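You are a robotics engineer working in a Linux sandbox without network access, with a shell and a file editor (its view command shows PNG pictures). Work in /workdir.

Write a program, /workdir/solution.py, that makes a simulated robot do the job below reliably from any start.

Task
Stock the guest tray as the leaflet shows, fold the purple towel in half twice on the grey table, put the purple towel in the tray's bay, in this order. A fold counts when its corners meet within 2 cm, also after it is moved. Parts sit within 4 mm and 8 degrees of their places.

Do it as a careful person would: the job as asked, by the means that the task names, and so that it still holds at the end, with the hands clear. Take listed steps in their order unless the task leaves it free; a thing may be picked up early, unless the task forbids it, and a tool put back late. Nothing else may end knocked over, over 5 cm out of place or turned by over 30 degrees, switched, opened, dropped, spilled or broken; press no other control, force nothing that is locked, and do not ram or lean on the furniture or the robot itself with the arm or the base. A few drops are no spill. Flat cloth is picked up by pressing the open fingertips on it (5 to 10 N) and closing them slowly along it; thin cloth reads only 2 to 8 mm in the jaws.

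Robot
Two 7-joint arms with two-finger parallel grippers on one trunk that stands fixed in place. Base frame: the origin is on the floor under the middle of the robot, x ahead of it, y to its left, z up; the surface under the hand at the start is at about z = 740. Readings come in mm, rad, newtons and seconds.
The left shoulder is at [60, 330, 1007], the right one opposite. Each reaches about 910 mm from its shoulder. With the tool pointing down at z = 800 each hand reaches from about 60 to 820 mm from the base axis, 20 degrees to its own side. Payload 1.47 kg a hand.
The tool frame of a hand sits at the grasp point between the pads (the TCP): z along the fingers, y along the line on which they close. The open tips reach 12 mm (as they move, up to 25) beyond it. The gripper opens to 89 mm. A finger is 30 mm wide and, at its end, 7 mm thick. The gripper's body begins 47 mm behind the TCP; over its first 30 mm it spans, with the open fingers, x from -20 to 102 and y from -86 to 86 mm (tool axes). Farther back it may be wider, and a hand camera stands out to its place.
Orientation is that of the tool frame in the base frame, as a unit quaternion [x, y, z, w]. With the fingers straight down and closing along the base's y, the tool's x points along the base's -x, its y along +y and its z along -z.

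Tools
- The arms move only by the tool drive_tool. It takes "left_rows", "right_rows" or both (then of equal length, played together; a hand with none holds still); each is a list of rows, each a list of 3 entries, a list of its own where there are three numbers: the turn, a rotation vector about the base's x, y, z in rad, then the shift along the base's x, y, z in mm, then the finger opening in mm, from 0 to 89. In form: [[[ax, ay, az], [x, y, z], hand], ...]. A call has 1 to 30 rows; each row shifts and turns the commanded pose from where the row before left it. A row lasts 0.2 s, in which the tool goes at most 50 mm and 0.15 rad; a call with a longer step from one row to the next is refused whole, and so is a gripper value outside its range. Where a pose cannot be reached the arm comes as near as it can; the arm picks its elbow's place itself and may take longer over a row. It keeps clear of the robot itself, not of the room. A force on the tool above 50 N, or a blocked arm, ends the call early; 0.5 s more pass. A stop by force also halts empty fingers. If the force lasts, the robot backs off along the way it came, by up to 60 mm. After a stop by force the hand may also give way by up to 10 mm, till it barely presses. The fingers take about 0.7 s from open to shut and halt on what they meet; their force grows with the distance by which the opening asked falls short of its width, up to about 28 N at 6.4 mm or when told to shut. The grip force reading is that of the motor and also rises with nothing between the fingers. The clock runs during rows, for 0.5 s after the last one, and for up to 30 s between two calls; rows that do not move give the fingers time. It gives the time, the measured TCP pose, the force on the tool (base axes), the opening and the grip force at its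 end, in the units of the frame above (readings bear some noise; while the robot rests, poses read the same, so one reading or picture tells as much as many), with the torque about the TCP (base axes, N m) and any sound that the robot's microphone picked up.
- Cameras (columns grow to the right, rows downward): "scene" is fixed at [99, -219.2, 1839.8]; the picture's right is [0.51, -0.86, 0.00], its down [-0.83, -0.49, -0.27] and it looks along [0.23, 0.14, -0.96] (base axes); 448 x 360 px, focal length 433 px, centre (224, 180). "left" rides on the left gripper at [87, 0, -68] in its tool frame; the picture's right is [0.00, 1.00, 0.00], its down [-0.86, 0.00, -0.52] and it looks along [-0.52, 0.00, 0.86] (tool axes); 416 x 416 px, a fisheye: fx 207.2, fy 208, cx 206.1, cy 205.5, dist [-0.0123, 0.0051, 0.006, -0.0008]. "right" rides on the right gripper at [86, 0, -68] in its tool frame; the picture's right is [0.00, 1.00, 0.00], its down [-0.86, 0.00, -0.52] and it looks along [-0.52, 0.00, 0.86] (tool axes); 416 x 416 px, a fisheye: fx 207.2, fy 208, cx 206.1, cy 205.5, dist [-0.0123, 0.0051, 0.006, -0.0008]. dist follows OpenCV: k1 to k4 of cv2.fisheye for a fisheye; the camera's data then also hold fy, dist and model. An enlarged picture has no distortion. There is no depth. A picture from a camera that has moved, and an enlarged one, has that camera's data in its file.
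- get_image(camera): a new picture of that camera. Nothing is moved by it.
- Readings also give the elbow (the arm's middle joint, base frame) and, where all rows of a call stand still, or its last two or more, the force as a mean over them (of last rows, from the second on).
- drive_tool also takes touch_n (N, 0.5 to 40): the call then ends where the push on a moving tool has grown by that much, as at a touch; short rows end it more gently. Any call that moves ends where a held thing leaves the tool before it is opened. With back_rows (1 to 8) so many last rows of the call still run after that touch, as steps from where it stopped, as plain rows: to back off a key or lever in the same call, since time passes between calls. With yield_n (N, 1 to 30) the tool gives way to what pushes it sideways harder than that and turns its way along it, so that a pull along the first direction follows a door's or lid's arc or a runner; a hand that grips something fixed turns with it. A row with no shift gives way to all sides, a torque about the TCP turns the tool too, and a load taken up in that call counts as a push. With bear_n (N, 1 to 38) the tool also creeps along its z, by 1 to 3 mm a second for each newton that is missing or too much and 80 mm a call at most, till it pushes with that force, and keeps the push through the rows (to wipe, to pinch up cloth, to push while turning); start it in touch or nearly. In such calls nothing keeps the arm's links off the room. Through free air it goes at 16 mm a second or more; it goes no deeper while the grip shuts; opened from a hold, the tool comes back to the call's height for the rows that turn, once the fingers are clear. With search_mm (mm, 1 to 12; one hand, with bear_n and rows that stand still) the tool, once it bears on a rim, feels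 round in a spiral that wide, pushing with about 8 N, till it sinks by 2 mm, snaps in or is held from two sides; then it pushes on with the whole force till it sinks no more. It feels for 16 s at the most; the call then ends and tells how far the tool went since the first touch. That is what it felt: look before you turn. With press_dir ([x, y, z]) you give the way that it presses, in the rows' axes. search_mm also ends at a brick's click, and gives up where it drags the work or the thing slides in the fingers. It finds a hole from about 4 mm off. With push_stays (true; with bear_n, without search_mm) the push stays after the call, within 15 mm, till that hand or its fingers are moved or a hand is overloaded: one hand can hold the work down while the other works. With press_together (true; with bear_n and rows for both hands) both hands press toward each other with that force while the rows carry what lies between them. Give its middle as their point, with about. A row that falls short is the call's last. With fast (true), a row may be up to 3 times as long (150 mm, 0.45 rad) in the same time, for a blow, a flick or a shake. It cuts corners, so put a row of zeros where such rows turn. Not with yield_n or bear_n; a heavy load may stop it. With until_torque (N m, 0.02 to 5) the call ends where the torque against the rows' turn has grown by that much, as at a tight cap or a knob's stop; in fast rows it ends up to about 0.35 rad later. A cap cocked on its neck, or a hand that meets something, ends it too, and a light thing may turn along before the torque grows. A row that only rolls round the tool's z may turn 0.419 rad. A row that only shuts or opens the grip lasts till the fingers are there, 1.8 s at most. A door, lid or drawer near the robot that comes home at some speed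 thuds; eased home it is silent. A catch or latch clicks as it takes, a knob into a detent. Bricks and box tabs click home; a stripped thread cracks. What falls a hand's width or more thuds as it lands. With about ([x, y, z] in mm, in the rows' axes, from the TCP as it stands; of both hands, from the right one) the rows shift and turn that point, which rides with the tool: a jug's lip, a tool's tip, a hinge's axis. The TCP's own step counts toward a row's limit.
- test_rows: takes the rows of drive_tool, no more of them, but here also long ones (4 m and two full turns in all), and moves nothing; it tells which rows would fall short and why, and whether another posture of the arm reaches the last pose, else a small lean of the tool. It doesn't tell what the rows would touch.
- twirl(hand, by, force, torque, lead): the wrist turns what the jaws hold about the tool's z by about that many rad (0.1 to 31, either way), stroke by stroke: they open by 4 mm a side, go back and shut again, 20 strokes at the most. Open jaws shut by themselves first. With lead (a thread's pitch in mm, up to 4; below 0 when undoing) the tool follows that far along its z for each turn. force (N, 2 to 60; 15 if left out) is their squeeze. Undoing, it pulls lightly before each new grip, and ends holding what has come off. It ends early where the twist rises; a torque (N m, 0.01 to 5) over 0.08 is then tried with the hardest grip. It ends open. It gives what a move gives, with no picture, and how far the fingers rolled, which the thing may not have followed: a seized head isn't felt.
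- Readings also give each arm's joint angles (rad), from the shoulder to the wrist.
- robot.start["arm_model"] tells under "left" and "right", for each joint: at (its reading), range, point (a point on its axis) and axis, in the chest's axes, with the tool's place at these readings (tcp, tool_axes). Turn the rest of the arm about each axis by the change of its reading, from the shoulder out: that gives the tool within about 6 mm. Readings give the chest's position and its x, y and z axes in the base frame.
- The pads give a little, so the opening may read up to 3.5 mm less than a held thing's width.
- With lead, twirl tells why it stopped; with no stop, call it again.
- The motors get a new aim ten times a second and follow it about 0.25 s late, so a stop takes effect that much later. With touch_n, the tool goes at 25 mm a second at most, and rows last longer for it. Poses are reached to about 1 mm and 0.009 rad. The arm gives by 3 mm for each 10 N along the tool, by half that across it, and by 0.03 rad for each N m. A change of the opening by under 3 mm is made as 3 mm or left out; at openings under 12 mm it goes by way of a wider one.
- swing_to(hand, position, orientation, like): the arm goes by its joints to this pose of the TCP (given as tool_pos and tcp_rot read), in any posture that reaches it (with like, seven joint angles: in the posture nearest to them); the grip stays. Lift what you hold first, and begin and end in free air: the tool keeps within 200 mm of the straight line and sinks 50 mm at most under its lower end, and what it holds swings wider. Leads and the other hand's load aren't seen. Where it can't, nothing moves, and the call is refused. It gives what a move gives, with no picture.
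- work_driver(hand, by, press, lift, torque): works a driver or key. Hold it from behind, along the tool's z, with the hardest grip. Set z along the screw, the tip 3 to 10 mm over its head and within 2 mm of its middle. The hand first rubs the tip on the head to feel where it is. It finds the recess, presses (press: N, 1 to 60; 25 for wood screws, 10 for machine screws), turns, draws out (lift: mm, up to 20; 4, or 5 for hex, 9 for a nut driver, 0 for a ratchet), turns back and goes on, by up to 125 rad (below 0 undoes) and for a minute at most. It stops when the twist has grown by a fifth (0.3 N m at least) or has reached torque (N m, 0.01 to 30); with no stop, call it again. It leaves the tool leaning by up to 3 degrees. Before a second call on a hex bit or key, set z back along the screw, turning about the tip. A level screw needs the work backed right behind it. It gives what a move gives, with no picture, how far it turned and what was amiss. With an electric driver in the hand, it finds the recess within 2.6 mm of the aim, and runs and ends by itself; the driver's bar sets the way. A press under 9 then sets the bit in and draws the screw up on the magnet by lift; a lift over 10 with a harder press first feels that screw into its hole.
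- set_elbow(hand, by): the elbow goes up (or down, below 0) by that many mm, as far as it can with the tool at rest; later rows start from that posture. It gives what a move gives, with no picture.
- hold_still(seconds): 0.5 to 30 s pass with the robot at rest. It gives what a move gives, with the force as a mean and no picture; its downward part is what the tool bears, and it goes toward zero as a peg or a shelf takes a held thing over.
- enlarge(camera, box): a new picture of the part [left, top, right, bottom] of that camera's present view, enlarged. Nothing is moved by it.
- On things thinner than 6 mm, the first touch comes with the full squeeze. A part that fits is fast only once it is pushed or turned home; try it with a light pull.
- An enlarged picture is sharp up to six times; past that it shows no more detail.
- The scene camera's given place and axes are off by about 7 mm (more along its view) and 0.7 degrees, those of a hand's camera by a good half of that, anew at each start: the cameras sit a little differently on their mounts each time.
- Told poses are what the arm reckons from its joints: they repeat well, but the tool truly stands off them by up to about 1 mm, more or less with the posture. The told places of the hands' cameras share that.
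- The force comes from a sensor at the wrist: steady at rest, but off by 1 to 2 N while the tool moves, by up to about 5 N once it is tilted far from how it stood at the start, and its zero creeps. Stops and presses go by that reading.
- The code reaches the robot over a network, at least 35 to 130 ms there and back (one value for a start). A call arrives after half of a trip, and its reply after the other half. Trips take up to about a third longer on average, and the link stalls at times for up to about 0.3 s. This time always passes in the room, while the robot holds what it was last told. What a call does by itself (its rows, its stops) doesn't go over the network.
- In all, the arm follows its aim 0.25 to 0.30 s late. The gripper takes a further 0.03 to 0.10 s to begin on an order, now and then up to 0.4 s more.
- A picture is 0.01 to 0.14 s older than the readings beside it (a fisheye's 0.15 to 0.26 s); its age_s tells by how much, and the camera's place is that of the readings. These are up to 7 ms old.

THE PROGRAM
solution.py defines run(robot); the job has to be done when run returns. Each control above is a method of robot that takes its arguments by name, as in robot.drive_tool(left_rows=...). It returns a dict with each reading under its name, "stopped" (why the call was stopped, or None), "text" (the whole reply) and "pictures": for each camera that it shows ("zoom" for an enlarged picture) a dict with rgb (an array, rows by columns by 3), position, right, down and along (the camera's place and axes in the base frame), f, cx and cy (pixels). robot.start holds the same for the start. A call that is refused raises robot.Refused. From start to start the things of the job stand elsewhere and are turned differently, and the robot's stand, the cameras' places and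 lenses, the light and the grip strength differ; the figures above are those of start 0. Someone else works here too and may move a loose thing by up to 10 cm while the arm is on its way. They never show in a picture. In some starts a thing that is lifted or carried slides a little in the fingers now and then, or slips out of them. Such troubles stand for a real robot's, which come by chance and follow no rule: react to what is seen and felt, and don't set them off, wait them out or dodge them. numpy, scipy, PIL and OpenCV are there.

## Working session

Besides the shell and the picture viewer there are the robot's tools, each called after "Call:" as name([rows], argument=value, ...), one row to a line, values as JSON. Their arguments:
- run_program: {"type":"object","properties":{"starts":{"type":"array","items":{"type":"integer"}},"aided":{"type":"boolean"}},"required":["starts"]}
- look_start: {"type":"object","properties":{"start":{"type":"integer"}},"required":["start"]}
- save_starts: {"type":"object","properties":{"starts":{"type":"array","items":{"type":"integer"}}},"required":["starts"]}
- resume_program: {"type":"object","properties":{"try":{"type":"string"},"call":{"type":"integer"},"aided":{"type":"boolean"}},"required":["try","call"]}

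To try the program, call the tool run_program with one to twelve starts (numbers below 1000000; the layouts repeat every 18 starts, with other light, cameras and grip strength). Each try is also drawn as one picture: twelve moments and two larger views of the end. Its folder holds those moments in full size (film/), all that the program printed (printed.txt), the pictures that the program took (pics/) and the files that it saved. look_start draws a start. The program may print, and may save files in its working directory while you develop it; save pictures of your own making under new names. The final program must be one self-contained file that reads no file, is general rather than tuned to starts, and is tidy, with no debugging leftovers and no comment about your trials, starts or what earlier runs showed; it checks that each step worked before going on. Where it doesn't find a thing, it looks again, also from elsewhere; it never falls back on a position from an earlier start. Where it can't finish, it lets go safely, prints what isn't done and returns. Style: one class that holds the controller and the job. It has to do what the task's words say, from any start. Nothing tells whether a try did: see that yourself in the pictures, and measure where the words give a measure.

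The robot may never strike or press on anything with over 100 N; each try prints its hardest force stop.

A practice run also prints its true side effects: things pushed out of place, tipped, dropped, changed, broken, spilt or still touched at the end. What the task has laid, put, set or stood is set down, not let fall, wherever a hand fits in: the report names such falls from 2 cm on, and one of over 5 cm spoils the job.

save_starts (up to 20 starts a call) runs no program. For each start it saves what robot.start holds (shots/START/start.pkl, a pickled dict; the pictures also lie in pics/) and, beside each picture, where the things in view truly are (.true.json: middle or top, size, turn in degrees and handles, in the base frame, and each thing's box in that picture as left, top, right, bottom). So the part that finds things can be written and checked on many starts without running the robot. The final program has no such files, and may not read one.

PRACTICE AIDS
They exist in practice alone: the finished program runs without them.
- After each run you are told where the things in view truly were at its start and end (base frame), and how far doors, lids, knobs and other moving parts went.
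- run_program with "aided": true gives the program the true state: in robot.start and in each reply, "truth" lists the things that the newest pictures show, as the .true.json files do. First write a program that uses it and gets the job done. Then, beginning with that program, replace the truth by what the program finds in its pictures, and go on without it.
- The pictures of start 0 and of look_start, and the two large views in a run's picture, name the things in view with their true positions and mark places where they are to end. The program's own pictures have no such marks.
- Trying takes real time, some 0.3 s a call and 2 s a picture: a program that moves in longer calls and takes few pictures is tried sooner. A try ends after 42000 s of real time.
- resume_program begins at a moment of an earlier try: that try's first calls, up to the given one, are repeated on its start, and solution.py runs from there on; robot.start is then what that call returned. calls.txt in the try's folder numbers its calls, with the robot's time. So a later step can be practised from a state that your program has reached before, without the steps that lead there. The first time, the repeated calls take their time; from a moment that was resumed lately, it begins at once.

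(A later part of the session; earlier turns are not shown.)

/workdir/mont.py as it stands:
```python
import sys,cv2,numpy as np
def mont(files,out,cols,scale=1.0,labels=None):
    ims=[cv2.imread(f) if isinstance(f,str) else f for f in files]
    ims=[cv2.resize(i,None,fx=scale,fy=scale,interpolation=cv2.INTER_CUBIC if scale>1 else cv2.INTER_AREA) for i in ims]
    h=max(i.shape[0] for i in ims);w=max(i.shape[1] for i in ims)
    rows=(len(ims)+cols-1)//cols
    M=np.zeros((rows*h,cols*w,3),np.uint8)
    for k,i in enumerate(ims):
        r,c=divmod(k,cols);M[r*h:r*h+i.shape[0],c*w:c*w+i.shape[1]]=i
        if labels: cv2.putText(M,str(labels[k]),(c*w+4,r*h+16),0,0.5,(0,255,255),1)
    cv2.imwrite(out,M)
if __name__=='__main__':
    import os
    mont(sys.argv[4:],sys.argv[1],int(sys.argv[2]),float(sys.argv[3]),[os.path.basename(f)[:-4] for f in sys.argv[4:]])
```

View /workdir/v/a.png

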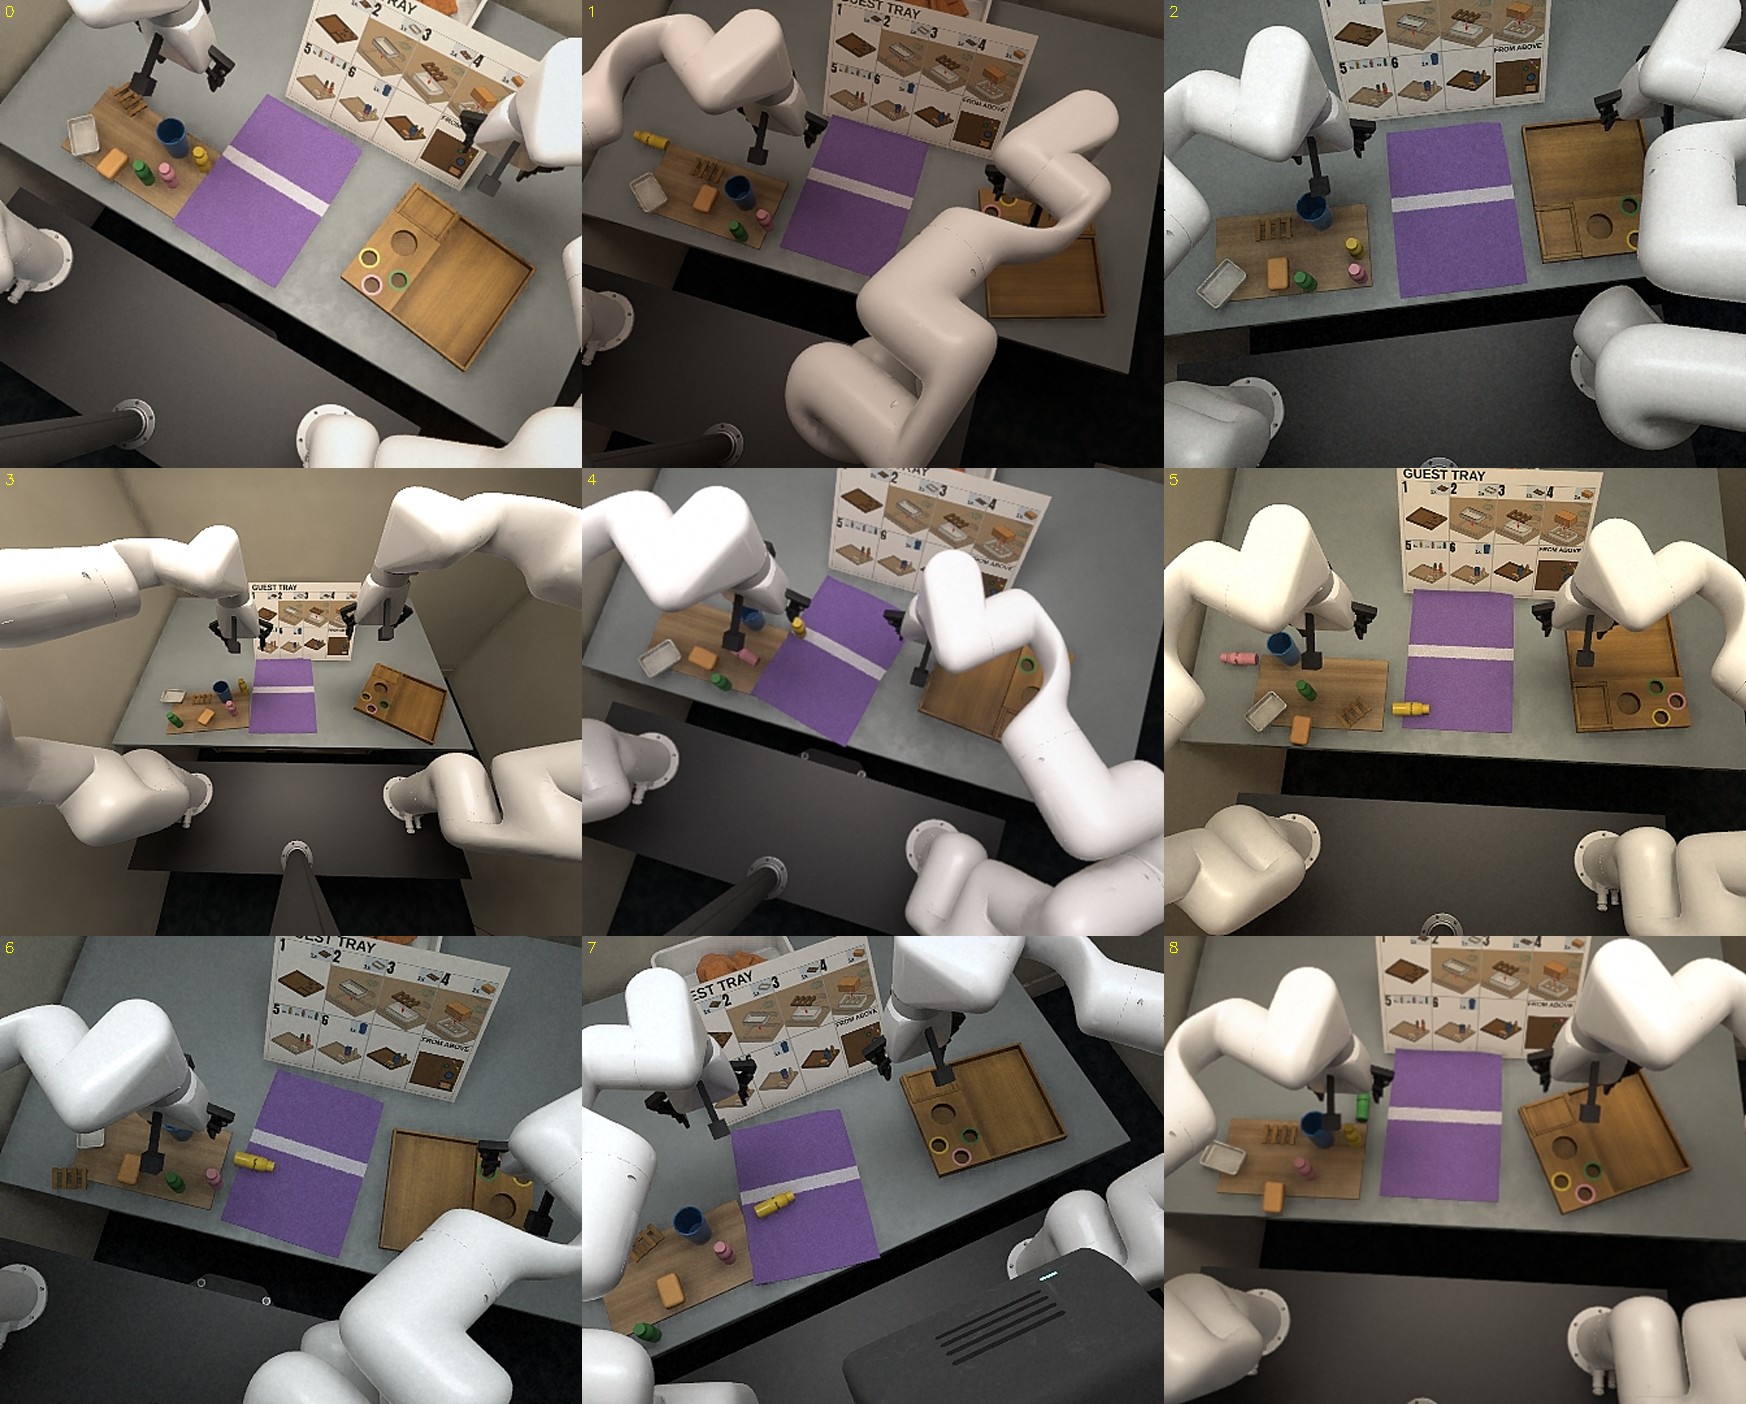

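View /workdir/v/b.png

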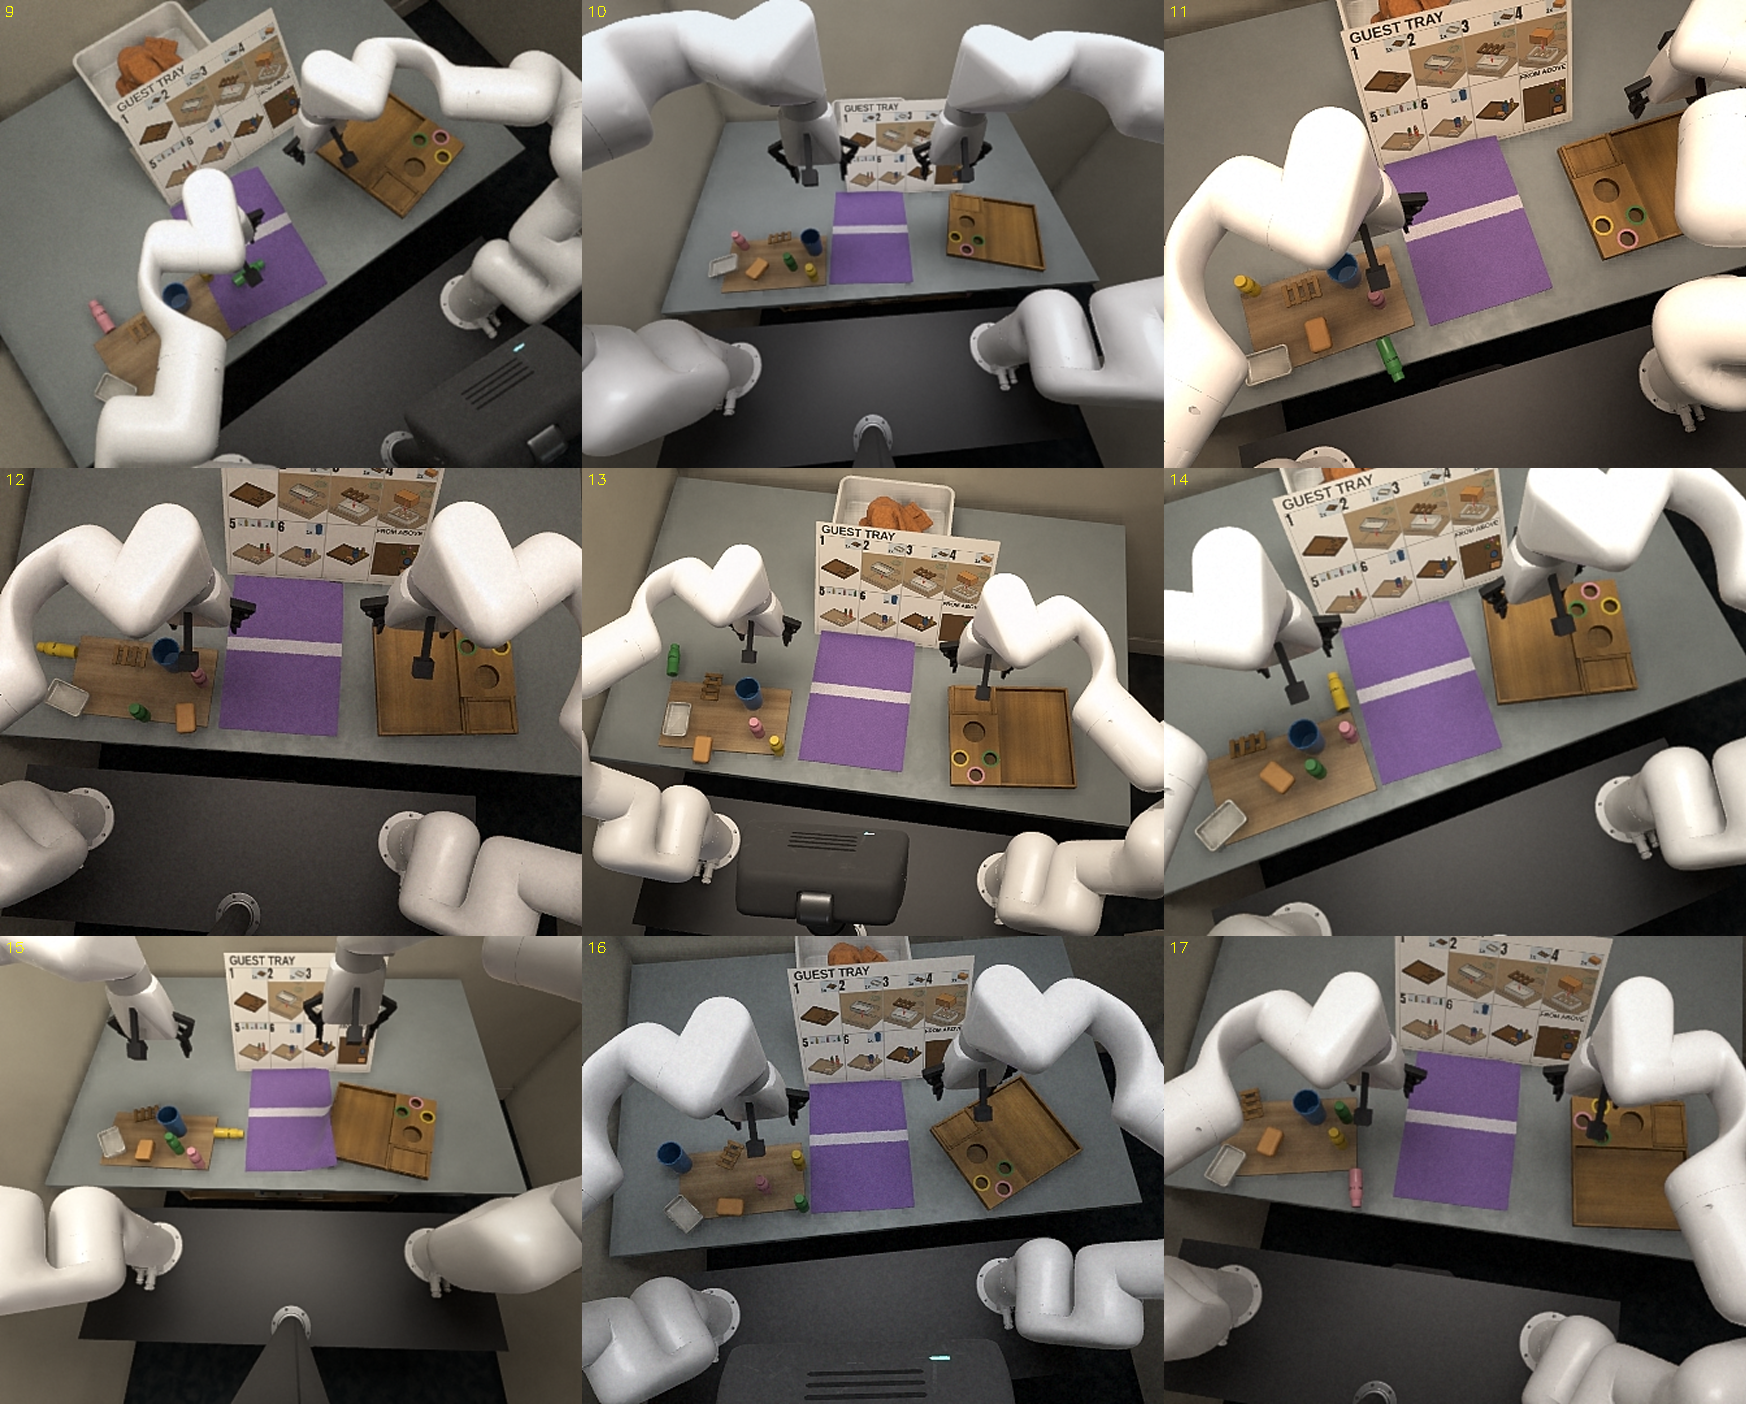

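```bash
cd /workdir; python3 -c "
import json,pickle,numpy as np
for i in range(18):
    T={}
    for c in ['scene','left','right']:
        for t in json.load(open(f'shots/{i}/pics/000_{c}.true.json'))['things']: T[t['name']]=t
    s=pickle.load(open(f'shots/{i}/start.pkl','rb'))
    f=lambda n: (str([int(x) for x in T[n].get('centre',T[n].get('top'))]).replace(' ','')+'/%d'%T[n].get('yaw',0)+('t%d'%T[n]['tilt'] if T[n].get('tilt') else '')) if n in T else '-'
    print(i,' '.join(k+f(n) for k,n in [('tray','bamboo guest tray'),('dish','white soap dish'),('rack','bamboo soap rack'),('soap','orange guest soap'),('mug','blue tooth mug'),('G','green guest bottle'),('P','pink guest bottle'),('Y','yellow guest bottle'),('leaf','guest tray leaflet')]))
    print('    ',np.array(T['purple towel']['own_corners']).astype(int).tolist(), s['left_tool_pos'],s['right_tool_pos'],[n for n in T if n not in ('bamboo guest tray','white soap dish','bamboo soap rack','orange guest soap','blue tooth mug','green guest bottle','pink guest bottle','yellow guest bottle','guest tray leaflet','purple towel','grey table','toiletries board',\"tray's bay\")])
"
cat > solution.py <<'E'
import numpy as np
from PIL import Image
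def run(robot):
    def save(r,n):
        for c,p in r['pictures'].items(): Image.fromarray(p['rgb']).save(f'{n}_{c}.png')
    r=robot.enlarge(camera='scene',box=[219,0,415,147]); print(r['text']); save(r,'leaf')
    print({k:v for k,v in r['pictures']['zoom'].items() if k!='rgb'}, r['pictures']['zoom']['rgb'].shape, r.keys())
    r=robot.drive_tool(right_rows=[[[0,0,0],[-20,-20,10],89]]*6)
    print(r['text'], r['pictures'].keys())
    r=robot.enlarge(camera='scene',box=[225,0,325,80]); save(r,'leafa')
    r=robot.enlarge(camera='scene',box=[290,30,400,150]); save(r,'leafb')
    r=robot.enlarge(camera='scene',box=[215,30,325,120]); save(r,'leafc')
    r=robot.enlarge(camera='scene',box=[40,55,180,175]); save(r,'board')
    r=robot.enlarge(camera='scene',box=[255,135,420,290]); save(r,'tray')
    r=robot.enlarge(camera='left',box=[190,30,370,190]); save(r,'boardL')
    print(r['text'],{k:v for k,v in r['pictures']['zoom'].items() if k!='rgb'}, r['pictures']['zoom']['rgb'].shape, r.keys())
    r=robot.get_image(camera='left'); print(r['text'], r.keys())
E
```

```text
0 tray[435,-358,752]/82 dish[317,407,758]/-135 rack[438,376,753]/-111 soap[297,317,762]/-6 mug[398,227,790]/-92 G[308,241,790]/-2 P[328,195,790]/175 Y[390,157,790]/-2 leaf[712,-111,873]/-90
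     [[256, 148, 754], [248, -98, 743], [592, -106, 743], [603, 136, 744]] [434.7, 158.7, 1065.0] [583.8, -323.1, 985.5] []
1 tray[473,-526,752]/17 dish[354,349,758]/50 rack[444,246,753]/-93 soap[375,219,762]/-3 mug[401,135,790]/-139 G[319,114,790]/174 P[359,66,790]/172 Y[480,401,754]/-3t90 leaf[760,-170,873]/-90
     [[322, 28, 743], [315, -220, 743], [658, -226, 743], [666, 15, 756]] [462.3, 19.4, 1029.7] [449.5, -420.1, 1053.9] []
2 tray[414,-373,752]/180 dish[302,369,758]/134 rack[401,270,753]/-91 soap[308,262,762]/-1 mug[412,176,790]/-144 G[282,205,790]/-107 P[285,107,790]/176 Y[333,108,790]/13 leaf[712,-99,873]/-90
     [[235, 36, 743], [236, -212, 743], [579, -209, 743], [584, 32, 744]] [449.1, 110.4, 985.5] [446.7, -392.8, 989.5] []
3 tray[410,-400,752]/61 dish[412,488,758]/86 rack[403,376,753]/-84 soap[320,336,762]/154 mug[410,281,790]/-84 G[295,434,790]/158 P[343,239,790]/56 Y[440,211,790]/-11 leaf[710,-20,873]/-90
     [[267, 177, 751], [273, -70, 743], [614, -57, 752], [612, 184, 750]] [435.4, 156.1, 1014.7] [425.4, -182.6, 1069.3] []
4 tray[454,-364,752]/-94 dish[285,385,758]/141 rack[441,402,753]/159t13 soap[314,290,762]/82 mug[434,211,790]/-103 G[271,225,790]/128 P[351,210,763]/-14t90 Y[439,99,786]/3t2 leaf[710,-120,873]/-90
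     [[270, 164, 753], [216, -76, 743], [547, -149, 743], [596, 85, 744]] [380.3, 93.6, 1088.5] [425.0, -183.2, 1009.9] []
5 tray[490,-386,752]/-174 dish[343,423,758]/-40 rack[352,227,753]/136 soap[305,338,760]/-6t13 mug[482,390,790]/20 G[389,330,790]/67 P[470,508,754]/180t90 Y[367,98,758]/-179t89 leaf[760,-70,873]/-90
     [[326, 116, 743], [327, -131, 743], [666, -126, 756], [667, 115, 759]] [414.2, 206.8, 1074.3] [467.4, -217.3, 1002.8] []
6 tray[457,-470,752]/-85 dish[419,293,758]/-161 rack[309,304,750]/-78t17 soap[355,185,762]/0 mug[463,112,790]/-104 G[346,83,790]/-167 P[371,11,790]/-77 Y[430,-54,758]/0t90 leaf-
     [[302, -15, 743], [283, -262, 743], [625, -286, 743], [649, -46, 744]] [390.7, 27.9, 1056.9] [429.2, -476.8, 1065.9] []
7 tray[421,-399,752]/83 dish[412,462,757]/143t10 rack[432,352,753]/112 soap[315,331,762]/0 mug[406,247,790]/-90 G[255,388,781]/140 P[334,211,790]/12 Y[399,89,758]/-175t90 leaf[710,-70,873]/-90
     [[262, 184, 751], [212, -58, 742], [550, -120, 743], [599, 117, 744]] [477.2, 118.2, 1052.3] [414.4, -205.9, 1066.1] []
8 tray[472,-346,752]/112 dish[387,452,758]/-107 rack[448,345,753]/-90 soap[307,332,760]/-1t14 mug[445,250,790]/-90 G[531,173,754]/92t90 P[362,268,790]/-133 Y[440,180,790]/0 leaf[760,-70,873]/-90
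     [[326, 119, 743], [325, -129, 743], [665, -127, 754], [668, 114, 760]] [438.5, 146.8, 989.5] [441.9, -229.6, 1054.4] []
9 tray[474,-427,752]/-167 dish[362,419,756]/-152t10 rack[448,295,753]/-90 soap[324,279,762]/-144 mug[445,200,790]/-90 G[412,34,758]/-178t91 P[526,362,754]/-90t90 Y[460,116,795]/76t1 leaf[760,-120,873]/-90
     [[321, 145, 753], [286, -99, 743], [625, -142, 743], [659, 97, 744]] [383.6, 77.3, 1069.7] [484.2, -211.2, 997.0] []
10 tray[416,-436,752]/75 dish[344,412,758]/-80t11 rack[437,260,750]/-82t17 soap[324,309,762]/-34 mug[384,145,790]/-79 G[327,207,790]/3 P[409,363,790]/-84 Y[288,143,790]/59 leaf[695,-173,873]/-90
     [[269, 100, 743], [257, -147, 743], [598, -162, 749], [613, 79, 756]] [384.1, 76.0, 1076.3] [413.5, -209.7, 1031.7] []
11 tray[435,-423,752]/92 dish[287,382,758]/-88 rack[407,295,753]/-86 soap[314,279,762]/4 mug[409,200,790]/-86 G[235,162,754]/-81t90 P[345,157,790]/177 Y[435,383,790]/-37 leaf[710,-120,873]/-90
     [[276, 76, 743], [282, -172, 743], [618, -161, 760], [618, 80, 760]] [373.6, 118.9, 1077.2] [493.2, -399.9, 984.6] []
12 tray[409,-391,752]/-85 dish[305,396,758]/70 rack[406,278,753]/-92 soap[279,142,762]/-169 mug[399,184,790]/-92 G[279,231,790]/-77 P[361,118,790]/56 Y[410,435,754]/-5t90 leaf[710,-120,873]/-90
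     [[266, 75, 743], [266, -173, 743], [608, -169, 743], [612, 72, 749]] [384.9, 68.6, 1057.4] [388.2, -252.3, 1093.5] []
13 tray[399,-321,752]/96 dish[332,475,758]/3 rack[429,415,753]/-178 soap[266,397,761]/0t16 mug[406,307,790]/-87 G[488,526,754]/99t90 P[326,275,790]/137 Y[289,220,790]/34 leaf[710,-20,873]/-90
     [[276, 173, 743], [279, -75, 743], [617, -68, 757], [618, 173, 760]] [469.7, 254.1, 984.4] [417.9, -197.9, 1062.8] []
14 tray[429,-344,752]/-104 dish[301,403,758]/-65 rack[439,322,750]/-93t17 soap[351,281,762]/32 mug[395,200,790]/-90 G[335,204,790]/-14 P[381,125,790]/-70 Y[482,122,754]/90t90 leaf[711,-104,873]/-90
     [[271, 98, 743], [259, -150, 743], [602, -163, 743], [616, 77, 753]] [440.2, 142.8, 1050.0] [403.8, -225.6, 1057.8] []
15 tray[405,-239,752]/-104 dish[342,504,758]/-149 rack[441,434,753]/-74 soap[316,405,762]/-2 mug[387,331,790]/90 G[324,317,790]/-95 P[283,254,790]/4 Y[379,185,754]/177t90 leaf[710,-20,873]/-90
     [[268, 132, 743], [287, -113, 756], [614, -101, 753], [613, 140, 753]] [450.8, 286.9, 990.6] [452.0, -97.7, 1029.0] []
16 tray[412,-402,752]/116 dish[299,392,758]/-138 rack[440,284,753]/-28 soap[304,282,762]/-100 mug[427,402,790]/-121 G[289,112,790]/-73 P[342,199,790]/121 Y[395,113,790]/-45 leaf[710,-120,873]/-90
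     [[274, 96, 743], [265, -152, 743], [607, -162, 743], [617, 79, 758]] [367.8, 134.6, 1083.2] [400.3, -231.9, 1065.7] []
17 tray[460,-461,752]/6 dish[328,403,758]/161 rack[476,386,753]/23 soap[392,319,762]/168 mug[471,238,790]/-79 G[473,168,790]/-174 P[319,116,754]/102t90 Y[413,167,790]/47 leaf[760,-120,873]/-90
     [[314, 37, 743], [318, -211, 743], [660, -202, 744], [661, 38, 748]] [460.1, 53.8, 1000.7] [473.3, -301.4, 1042.3] []
```

Call:
run_program(starts=[0], aided=true)

```text
start 0: the program ran to its end; ended at 5 s after 9 calls; force stops 0; side effects: none; picture: runs/002_start0/film.png
truly, at the start (base frame, mm): bamboo guest tray middle [435.0, -358.0, 752.0], turned 82.0 degrees; white soap dish middle [317.0, 407.0, 758.0], turned -135.0 degrees; bamboo soap rack middle [438.0, 376.0, 753.0], turned -111.0 degrees; orange guest soap middle [297.0, 317.0, 762.0], turned -6.0 degrees; blue tooth mug middle [398.0, 227.0, 790.0], turned -92.0 degrees; green guest bottle middle [308.0, 241.0, 790.0], turned -2.0 degrees; pink guest bottle middle [328.0, 195.0, 790.0], turned 175.0 degrees; yellow guest bottle middle [390.0, 157.0, 790.0], turned -2.0 degrees; purple towel middle [426.0, 20.0, 743.0], its own corners [[256.0, 148.0, 754.0], [248.0, -98.0, 743.0], [592.0, -106.0, 743.0], [603.0, 136.0, 744.0]], 100% lying open; grey table top [645.0, -20.0, 740.0], turned -90.0 degrees; tray's bay top [428.0, -412.0, 747.0], turned 82.0 degrees; guest tray leaflet middle [712.0, -111.0, 873.0], turned -90.0 degrees; toiletries board middle [355.0, 289.0, 744.0], turned -92.0 degrees
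truly, at the end (base frame, mm): bamboo guest tray middle [435.0, -358.0, 752.0], turned 82.0 degrees; white soap dish middle [317.0, 407.0, 758.0], turned -135.0 degrees; bamboo soap rack middle [438.0, 376.0, 753.0], turned -111.0 degrees; orange guest soap middle [297.0, 317.0, 762.0], turned -6.0 degrees; blue tooth mug middle [398.0, 227.0, 790.0], turned -92.0 degrees; green guest bottle middle [308.0, 241.0, 790.0], turned -2.0 degrees; pink guest bottle middle [328.0, 195.0, 790.0], turned 175.0 degrees; yellow guest bottle middle [390.0, 157.0, 790.0], turned -2.0 degrees; purple towel middle [426.0, 20.0, 743.0], its own corners [[256.0, 148.0, 754.0], [248.0, -98.0, 743.0], [592.0, -106.0, 743.0], [603.0, 136.0, 744.0]], 100% lying open; grey table top [645.0, -20.0, 740.0], turned -90.0 degrees; tray's bay top [428.0, -412.0, 747.0], turned 82.0 degrees; toiletries board middle [355.0, 289.0, 744.0], turned -92.0 degrees
2.29 times; it has an f, cx and cy of its own
{'position': array([  99. , -219.2, 1839.8]), 'right': array([ 0.5081, -0.8613,  0.    ]), 'down': array([-0.8299, -0.4895, -0.2675]), 'along': array([ 0.2304,  0.1359, -0.9636]), 'f': 990.4, 'cx': 11.4, 'cy': 411.4, 'age_s': 0.092} (360, 448, 3) dict_keys(['stopped', 'text', '2.29 times; it has an f, cx and cy of its own', 'truth', 'pictures'])
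clock: 2.9
left_tool_pos: [434.6, 158.7, 1065.0]
left_tcp_rot: [0.001, 1.0, 0.0, 0.0]
left_ft_force: [0.0, -0.1, 0.0]
left_moment: [0.01, 0.0, -0.01]
left_gripper_width: 88.8
left_grip_force: 0.0
left_joint angles: [0.696, -0.234, -0.236, 1.998, -0.056, 1.372, -2.665]
left_elbow: [54.1, 351.0, 1304.0]
right_tool_pos: [464.2, -443.0, 1045.5]
right_tcp_rot: [0.0, 1.0, 0.0, 0.0]
right_ft_force: [-0.1, 0.0, 0.2]
right_moment: [0.01, -0.01, 0.0]
right_gripper_width: 88.8
right_grip_force: 0.1
right_joint angles: [1.347, -0.874, -1.108, 1.969, -0.759, 1.637, -2.766]
right_elbow: [60.0, -544.8, 1213.0]
right joints allow a turn about the tool's z of: [6.283, -0.524]
chest position: [0.1, -0.1, 1007.0]
chest axes: [[1.0, 0.0, 0.0], [0.0, 1.0, 0.0], [0.0, 0.0, 1.0]] dict_keys([])
0.89 times; it has an f, cx and cy of its own {'position': array([ 348.7,  158.6, 1132.5]), 'right': array([ 8.e-04,  1.e+00, -6.e-04]), 'down': array([ 8.552e-01, -4.000e-04,  5.182e-01]), 'along': array([ 0.5182, -0.001 , -0.8552]), 'f': 184.9, 'cx': 19.2, 'cy': 396.4, 'age_s': 0.237} (416, 416, 3) dict_keys(['stopped', 'text', '0.89 times; it has an f, cx and cy of its own', 'truth', 'pictures'])
taken dict_keys(['stopped', 'text', 'taken', 'truth', 'pictures'])
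```

```bash
cd /workdir; ls -R runs/002_start0 | head -60; cat runs/002_start0/calls.txt; cd runs/002_start0; python3 ../../mont.py ../../v/a.png 2 1.8 leafa_zoom.png leafb_zoom.png leafc_zoom.png board_zoom.png tray_zoom.png boardL_zoom.png
```

```text
runs/002_start0:
boardL_zoom.png
board_zoom.png
calls.txt
film
film.png
leaf_zoom.png
leafa_zoom.png
leafb_zoom.png
leafc_zoom.png
pics
printed.txt
solution.py
tray_zoom.png

runs/002_start0/film:
00_0s.png
01_0s.png
02_0s.png
03_0s.png
04_0s.png
05_0s.png
06_5s.png
07_5s.png
08_5s.png
09_5s.png
10_5s.png
11_5s.png

runs/002_start0/pics:
000_left.json
000_left.png
000_right.json
000_right.png
000_scene.json
000_scene.png
001_zoom.json
001_zoom.png
003_zoom.json
003_zoom.png
004_zoom.json
004_zoom.png
005_zoom.json
005_zoom.png
006_zoom.json
006_zoom.png
007_zoom.json
007_zoom.png
008_zoom.json
008_zoom.png
009_left.json
009_left.png
1 0.1 s enlarge
2 2.9 s drive_tool
3 3.0 s enlarge
4 3.3 s enlarge
5 3.5 s enlarge
6 3.8 s enlarge
7 4.0 s enlarge
8 4.3 s enlarge
9 4.7 s get_image
```

View /workdir/v/a.png

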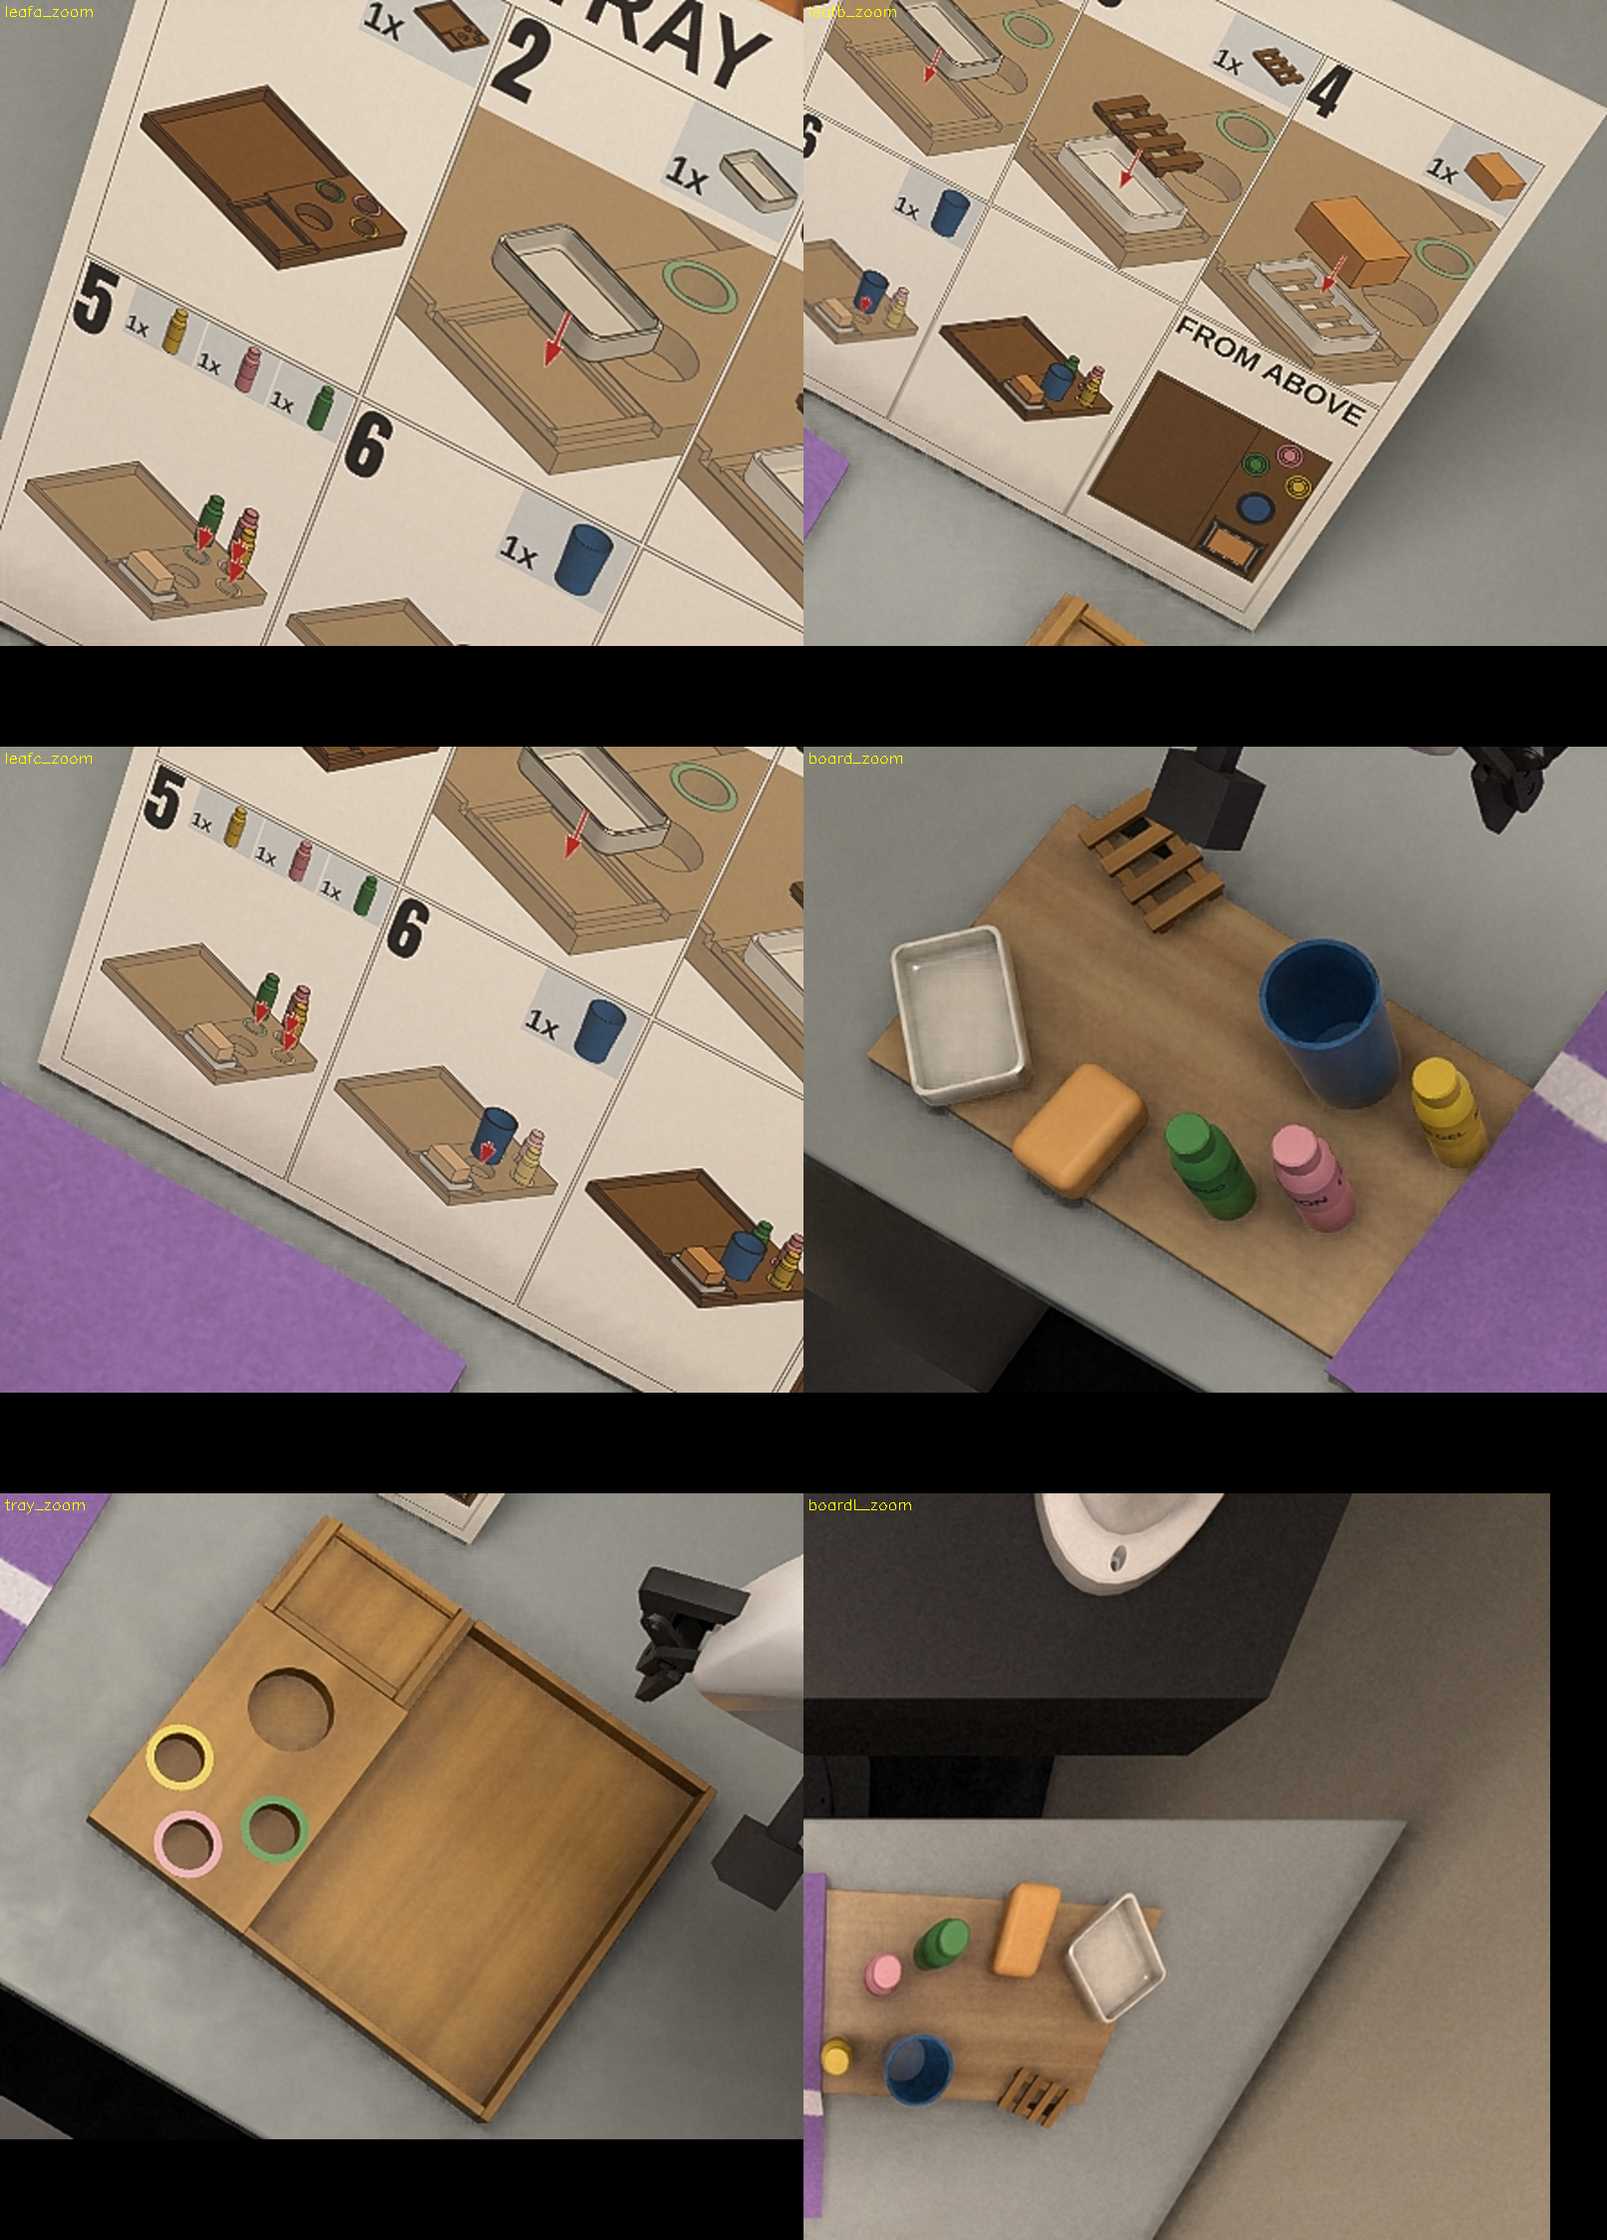

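```bash
mkdir -p /workdir/dev; cd /workdir/dev; cat > lib0.py <<'E'
import numpy as np, pickle, time
from scipy.spatial.transform import Rotation as Rot
from PIL import Image
R0=np.diag([-1.,1,-1])
def down(yaw,pitch=0,roll=0):
    return Rot.from_euler('z',yaw).as_matrix()@R0@Rot.from_euler('y',pitch).as_matrix()@Rot.from_euler('x',roll).as_matrix()
class B:
    def __init__(s,robot):
        s.r=robot; s.st=dict(robot.start); s.op={h:min(89,s.st[h+'_gripper_width']+0.2) for h in('left','right')}; s.n=0; s.log=[]
    def up(s,r):
        s.st.update(r)
        if r.get('stopped'): print('STOP',r['stopped'])
        return r
    def pos(s,h): return np.array(s.st[h+'_tool_pos'],float)
    def rot(s,h): return Rot.from_quat(s.st[h+'_tcp_rot']).as_matrix()
    def rows(s,h,way,n=None,v=45,w=0.14):
        p,R=s.pos(h),s.rot(h); out=[]
        for k,(q,Q,o) in enumerate(way):
            q=p if q is None else np.array(q,float); Q=R if Q is None else Q
            if o is not None: s.op[h]=o
            rv=Rot.from_matrix(Q@R.T).as_rotvec()
            m=n[k] if n else max(1,int(np.ceil(max(np.linalg.norm(q-p)/v,np.linalg.norm(rv)/w))))
            out+=[[list(rv/m),list((q-p)/m),float(s.op[h])]]*m; p,R=q,Q
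        return out
    def play(s,rows,**k):
        n=len(next(iter(rows.values())))
        for i in range(0,n,30):
            r=s.up(s.r.drive_tool(**{h+'_rows':v[i:i+30] for h,v in rows.items()},**k))
            if r['stopped']: break
        return r
    def go(s,h,p=None,R=None,o=None,v=45,**k): return s.play({h:s.rows(h,[(p,R,o)],v=v)},**k)
    def both(s,ways,v=45,**k):
        n=None
        for h,w in ways.items():
            p,R=s.pos(h),s.rot(h); m=[]
            for q,Q,o in w:
                q=p if q is None else np.array(q,float); Q=R if Q is None else Q
                m.append(max(1,int(np.ceil(max(np.linalg.norm(q-p)/v,np.linalg.norm(Rot.from_matrix(Q@R.T).as_rotvec())/0.14))))); p,R=q,Q
            n=m if n is None else list(np.maximum(n,m))
        return s.play({h:s.rows(h,w,n=[int(x) for x in n]) for h,w in ways.items()},**k)
    def pic(s,c,box=None,tag=''):
        r=s.r.get_image(camera=c) if box is None else s.r.enlarge(camera=c,box=[int(b) for b in box])
        p=dict(next(iter(r['pictures'].values())))
        p['truth']=r.get('truth'); p['cam']=c; p['tag']=tag
        for h in('left','right'): p[h+'_T']=(s.pos(h),s.rot(h),s.st[h+'_gripper_width'])
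        s.log.append(p); Image.fromarray(p['rgb']).save(f'p{s.n:02d}_{tag}.png'); s.n+=1
        pickle.dump(s.log,open('log.pkl','wb')); return p
    def px(s,h,X):
        c=np.array([87,0,-68.]); al=np.array([-0.5185,0,0.8551]); ri=np.array([0,1.,0]); dn=np.cross(al,ri)
        d=(np.atleast_2d(X)-s.pos(h))@s.rot(h)-c; x,y,z=d@ri,d@dn,d@al
        r=np.hypot(x,y)+1e-9; t=np.arctan2(r,z); return np.c_[206+207*t*x/r,205.5+208*t*y/r]
    def zoom(s,h,X,rad,tag=''):
        X=np.array(X,float); u=s.px(h,[X+[a*rad,b*rad,0] for a,b in((1,0),(-1,0),(0,1),(0,-1))])
        lo,hi=u.min(0),u.max(0); c=(lo+hi)/2; e=(hi-lo).max()/2
        return s.pic(h,np.clip([c[0]-e,c[1]-e,c[0]+e,c[1]+e],0,416),tag)
    def truth(s,name,p=None):
        T=(p or s.st)['truth']; T=T['things'] if isinstance(T,dict) else T
        return next((t for t in T if t['name']==name),None)
    def say(s,h,t=''): print(t,h,s.st['clock'],s.pos(h),'F',s.st[h+'_ft_force'],'w',s.st[h+'_gripper_width'],s.st[h+'_grip_force'])
E
cat > e1.py <<'E'
def look(b,h,X,dist,yaw,pitch):
    R=down(yaw,pitch); al=R@np.array([-0.5185,0,0.8551]); 
    d=R@np.array([-0.25,0,0.968]); p=np.array(X)-d*dist-R@np.array([87,0,-68.])
    b.go(h,p,R); 
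def run(robot):
    b=B(robot); print(type(b.st['truth']))
    ty=np.radians(82); Rt=Rot.from_euler('z',ty).as_matrix(); c=np.array([435,-358,765.])
    for i,(yaw,pitch) in enumerate([(0,0),(-1.57,0),(-3.14,0),(-4.4,0)]):
        look(b,'right',c+Rt@[85,0,0],270,yaw,pitch); b.say('right')
        b.pic('right',None,'full')
        b.zoom('right',c+Rt@[85,70,0],75,'rings'); b.zoom('right',c+Rt@[85,-85,0],75,'recess'); b.zoom('right',c+Rt@[85,-10,0],50,'mughole')
        b.zoom('right',c,170,'tray')
    for i,(yaw,pitch) in enumerate([(0,0),(1.57,0),(3.14,0)]):
        look(b,'left',[350,300,760],270,yaw,pitch); b.say('left')
        b.pic('left',None,'full')
        b.zoom('left',[317,407,758],60,'dish'); b.zoom('left',[438,376,753],55,'rack'); b.zoom('left',[297,317,762],50,'soap')
        b.zoom('left',[398,227,790],60,'mug');b.zoom('left',[308,241,790],50,'green')
E
cat lib0.py e1.py > ../solution.py
```

```text
(no output)
```

Call:
run_program(starts=[0], aided=true)

```text
start 0: the program ran to its end; ended at 30 s after 45 calls; force stops 0; side effects: none; picture: runs/003_start0/film.png
truly, at the start (base frame, mm): bamboo guest tray middle [435.0, -358.0, 752.0], turned 82.0 degrees; white soap dish middle [317.0, 407.0, 758.0], turned -135.0 degrees; bamboo soap rack middle [438.0, 376.0, 753.0], turned -111.0 degrees; orange guest soap middle [297.0, 317.0, 762.0], turned -6.0 degrees; blue tooth mug middle [398.0, 227.0, 790.0], turned -92.0 degrees; green guest bottle middle [308.0, 241.0, 790.0], turned -2.0 degrees; pink guest bottle middle [328.0, 195.0, 790.0], turned 175.0 degrees; yellow guest bottle middle [390.0, 157.0, 790.0], turned -2.0 degrees; purple towel middle [426.0, 20.0, 743.0], its own corners [[256.0, 148.0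, 754.0], [248.0, -98.0, 743.0], [592.0, -106.0, 743.0], [603.0, 136.0, 744.0]], 100% lying open; grey table top [645.0, -20.0, 740.0], turned -90.0 degrees; tray's bay top [428.0, -412.0, 747.0], turned 82.0 degrees; guest tray leaflet middle [712.0, -111.0, 873.0], turned -90.0 degrees; toiletries board middle [355.0, 289.0, 744.0], turned -92.0 degrees
truly, at the end (base frame, mm): bamboo guest tray middle [435.0, -358.0, 752.0], turned 82.0 degrees; white soap dish middle [317.0, 407.0, 758.0], turned -135.0 degrees; bamboo soap rack middle [438.0, 376.0, 753.0], turned -111.0 degrees; orange guest soap middle [297.0, 317.0, 762.0], turned -6.0 degrees; blue tooth mug middle [398.0, 227.0, 790.0], turned -92.0 degrees; green guest bottle middle [308.0, 241.0, 790.0], turned -2.0 degrees; pink guest bottle middle [328.0, 195.0, 790.0], turned 175.0 degrees; yellow guest bottle middle [390.0, 157.0, 790.0], turned -2.0 degrees; purple towel middle [426.0, 20.0, 743.0], its own corners [[256.0, 148.0, 754.0], [248.0, -98.0, 743.0], [592.0, -106.0, 743.0], [603.0, 136.0, 744.0]], 100% lying open; grey table top [645.0, -20.0, 740.0], turned -90.0 degrees; tray's bay top [428.0, -412.0, 747.0], turned 82.0 degrees; toiletries board middle [355.0, 289.0, 744.0], turned -92.0 degrees; guest tray leaflet middle [712.0, -111.0, 873.0], turned -90.0 degrees
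<class 'list'>
 right 1.4 [ 465.7 -274.2  958.2] F [0.1, 0.1, 0.3] w 88.8 0.1
 right 6.1 [ 447.5 -293.3  958.6] F [-0.1, -0.1, 0.3] w 88.8 0.1
 right 10.8 [ 426.5 -273.4  958.4] F [-0.3, -0.1, 0.1] w 88.8 0.0
 right 15.1 [ 440.4 -255.9  958.8] F [0.1, 0.0, -0.1] w 88.8 0.1
 left 18.3 [369.6 300.2 953.4] F [0.4, 0.3, 0.2] w 88.8 0.1
 left 23.3 [351.  319.3 953.7] F [0.1, 0.0, 0.0] w 88.8 0.2
 left 28.3 [330.6 300.5 953.7] F [0.0, 0.1, 0.7] w 88.8 0.1
```

```bash
cd /workdir/runs/003_start0; python3 ../../mont.py ../../v/a.png 4 1 p00* p01* p02* p04* p05* p07* p12* p17*; python3 ../../mont.py ../../v/b.png 4 1 p20* p21* p22* p23* p24* p25* p27* p28* 
```

```text
(no output)
```

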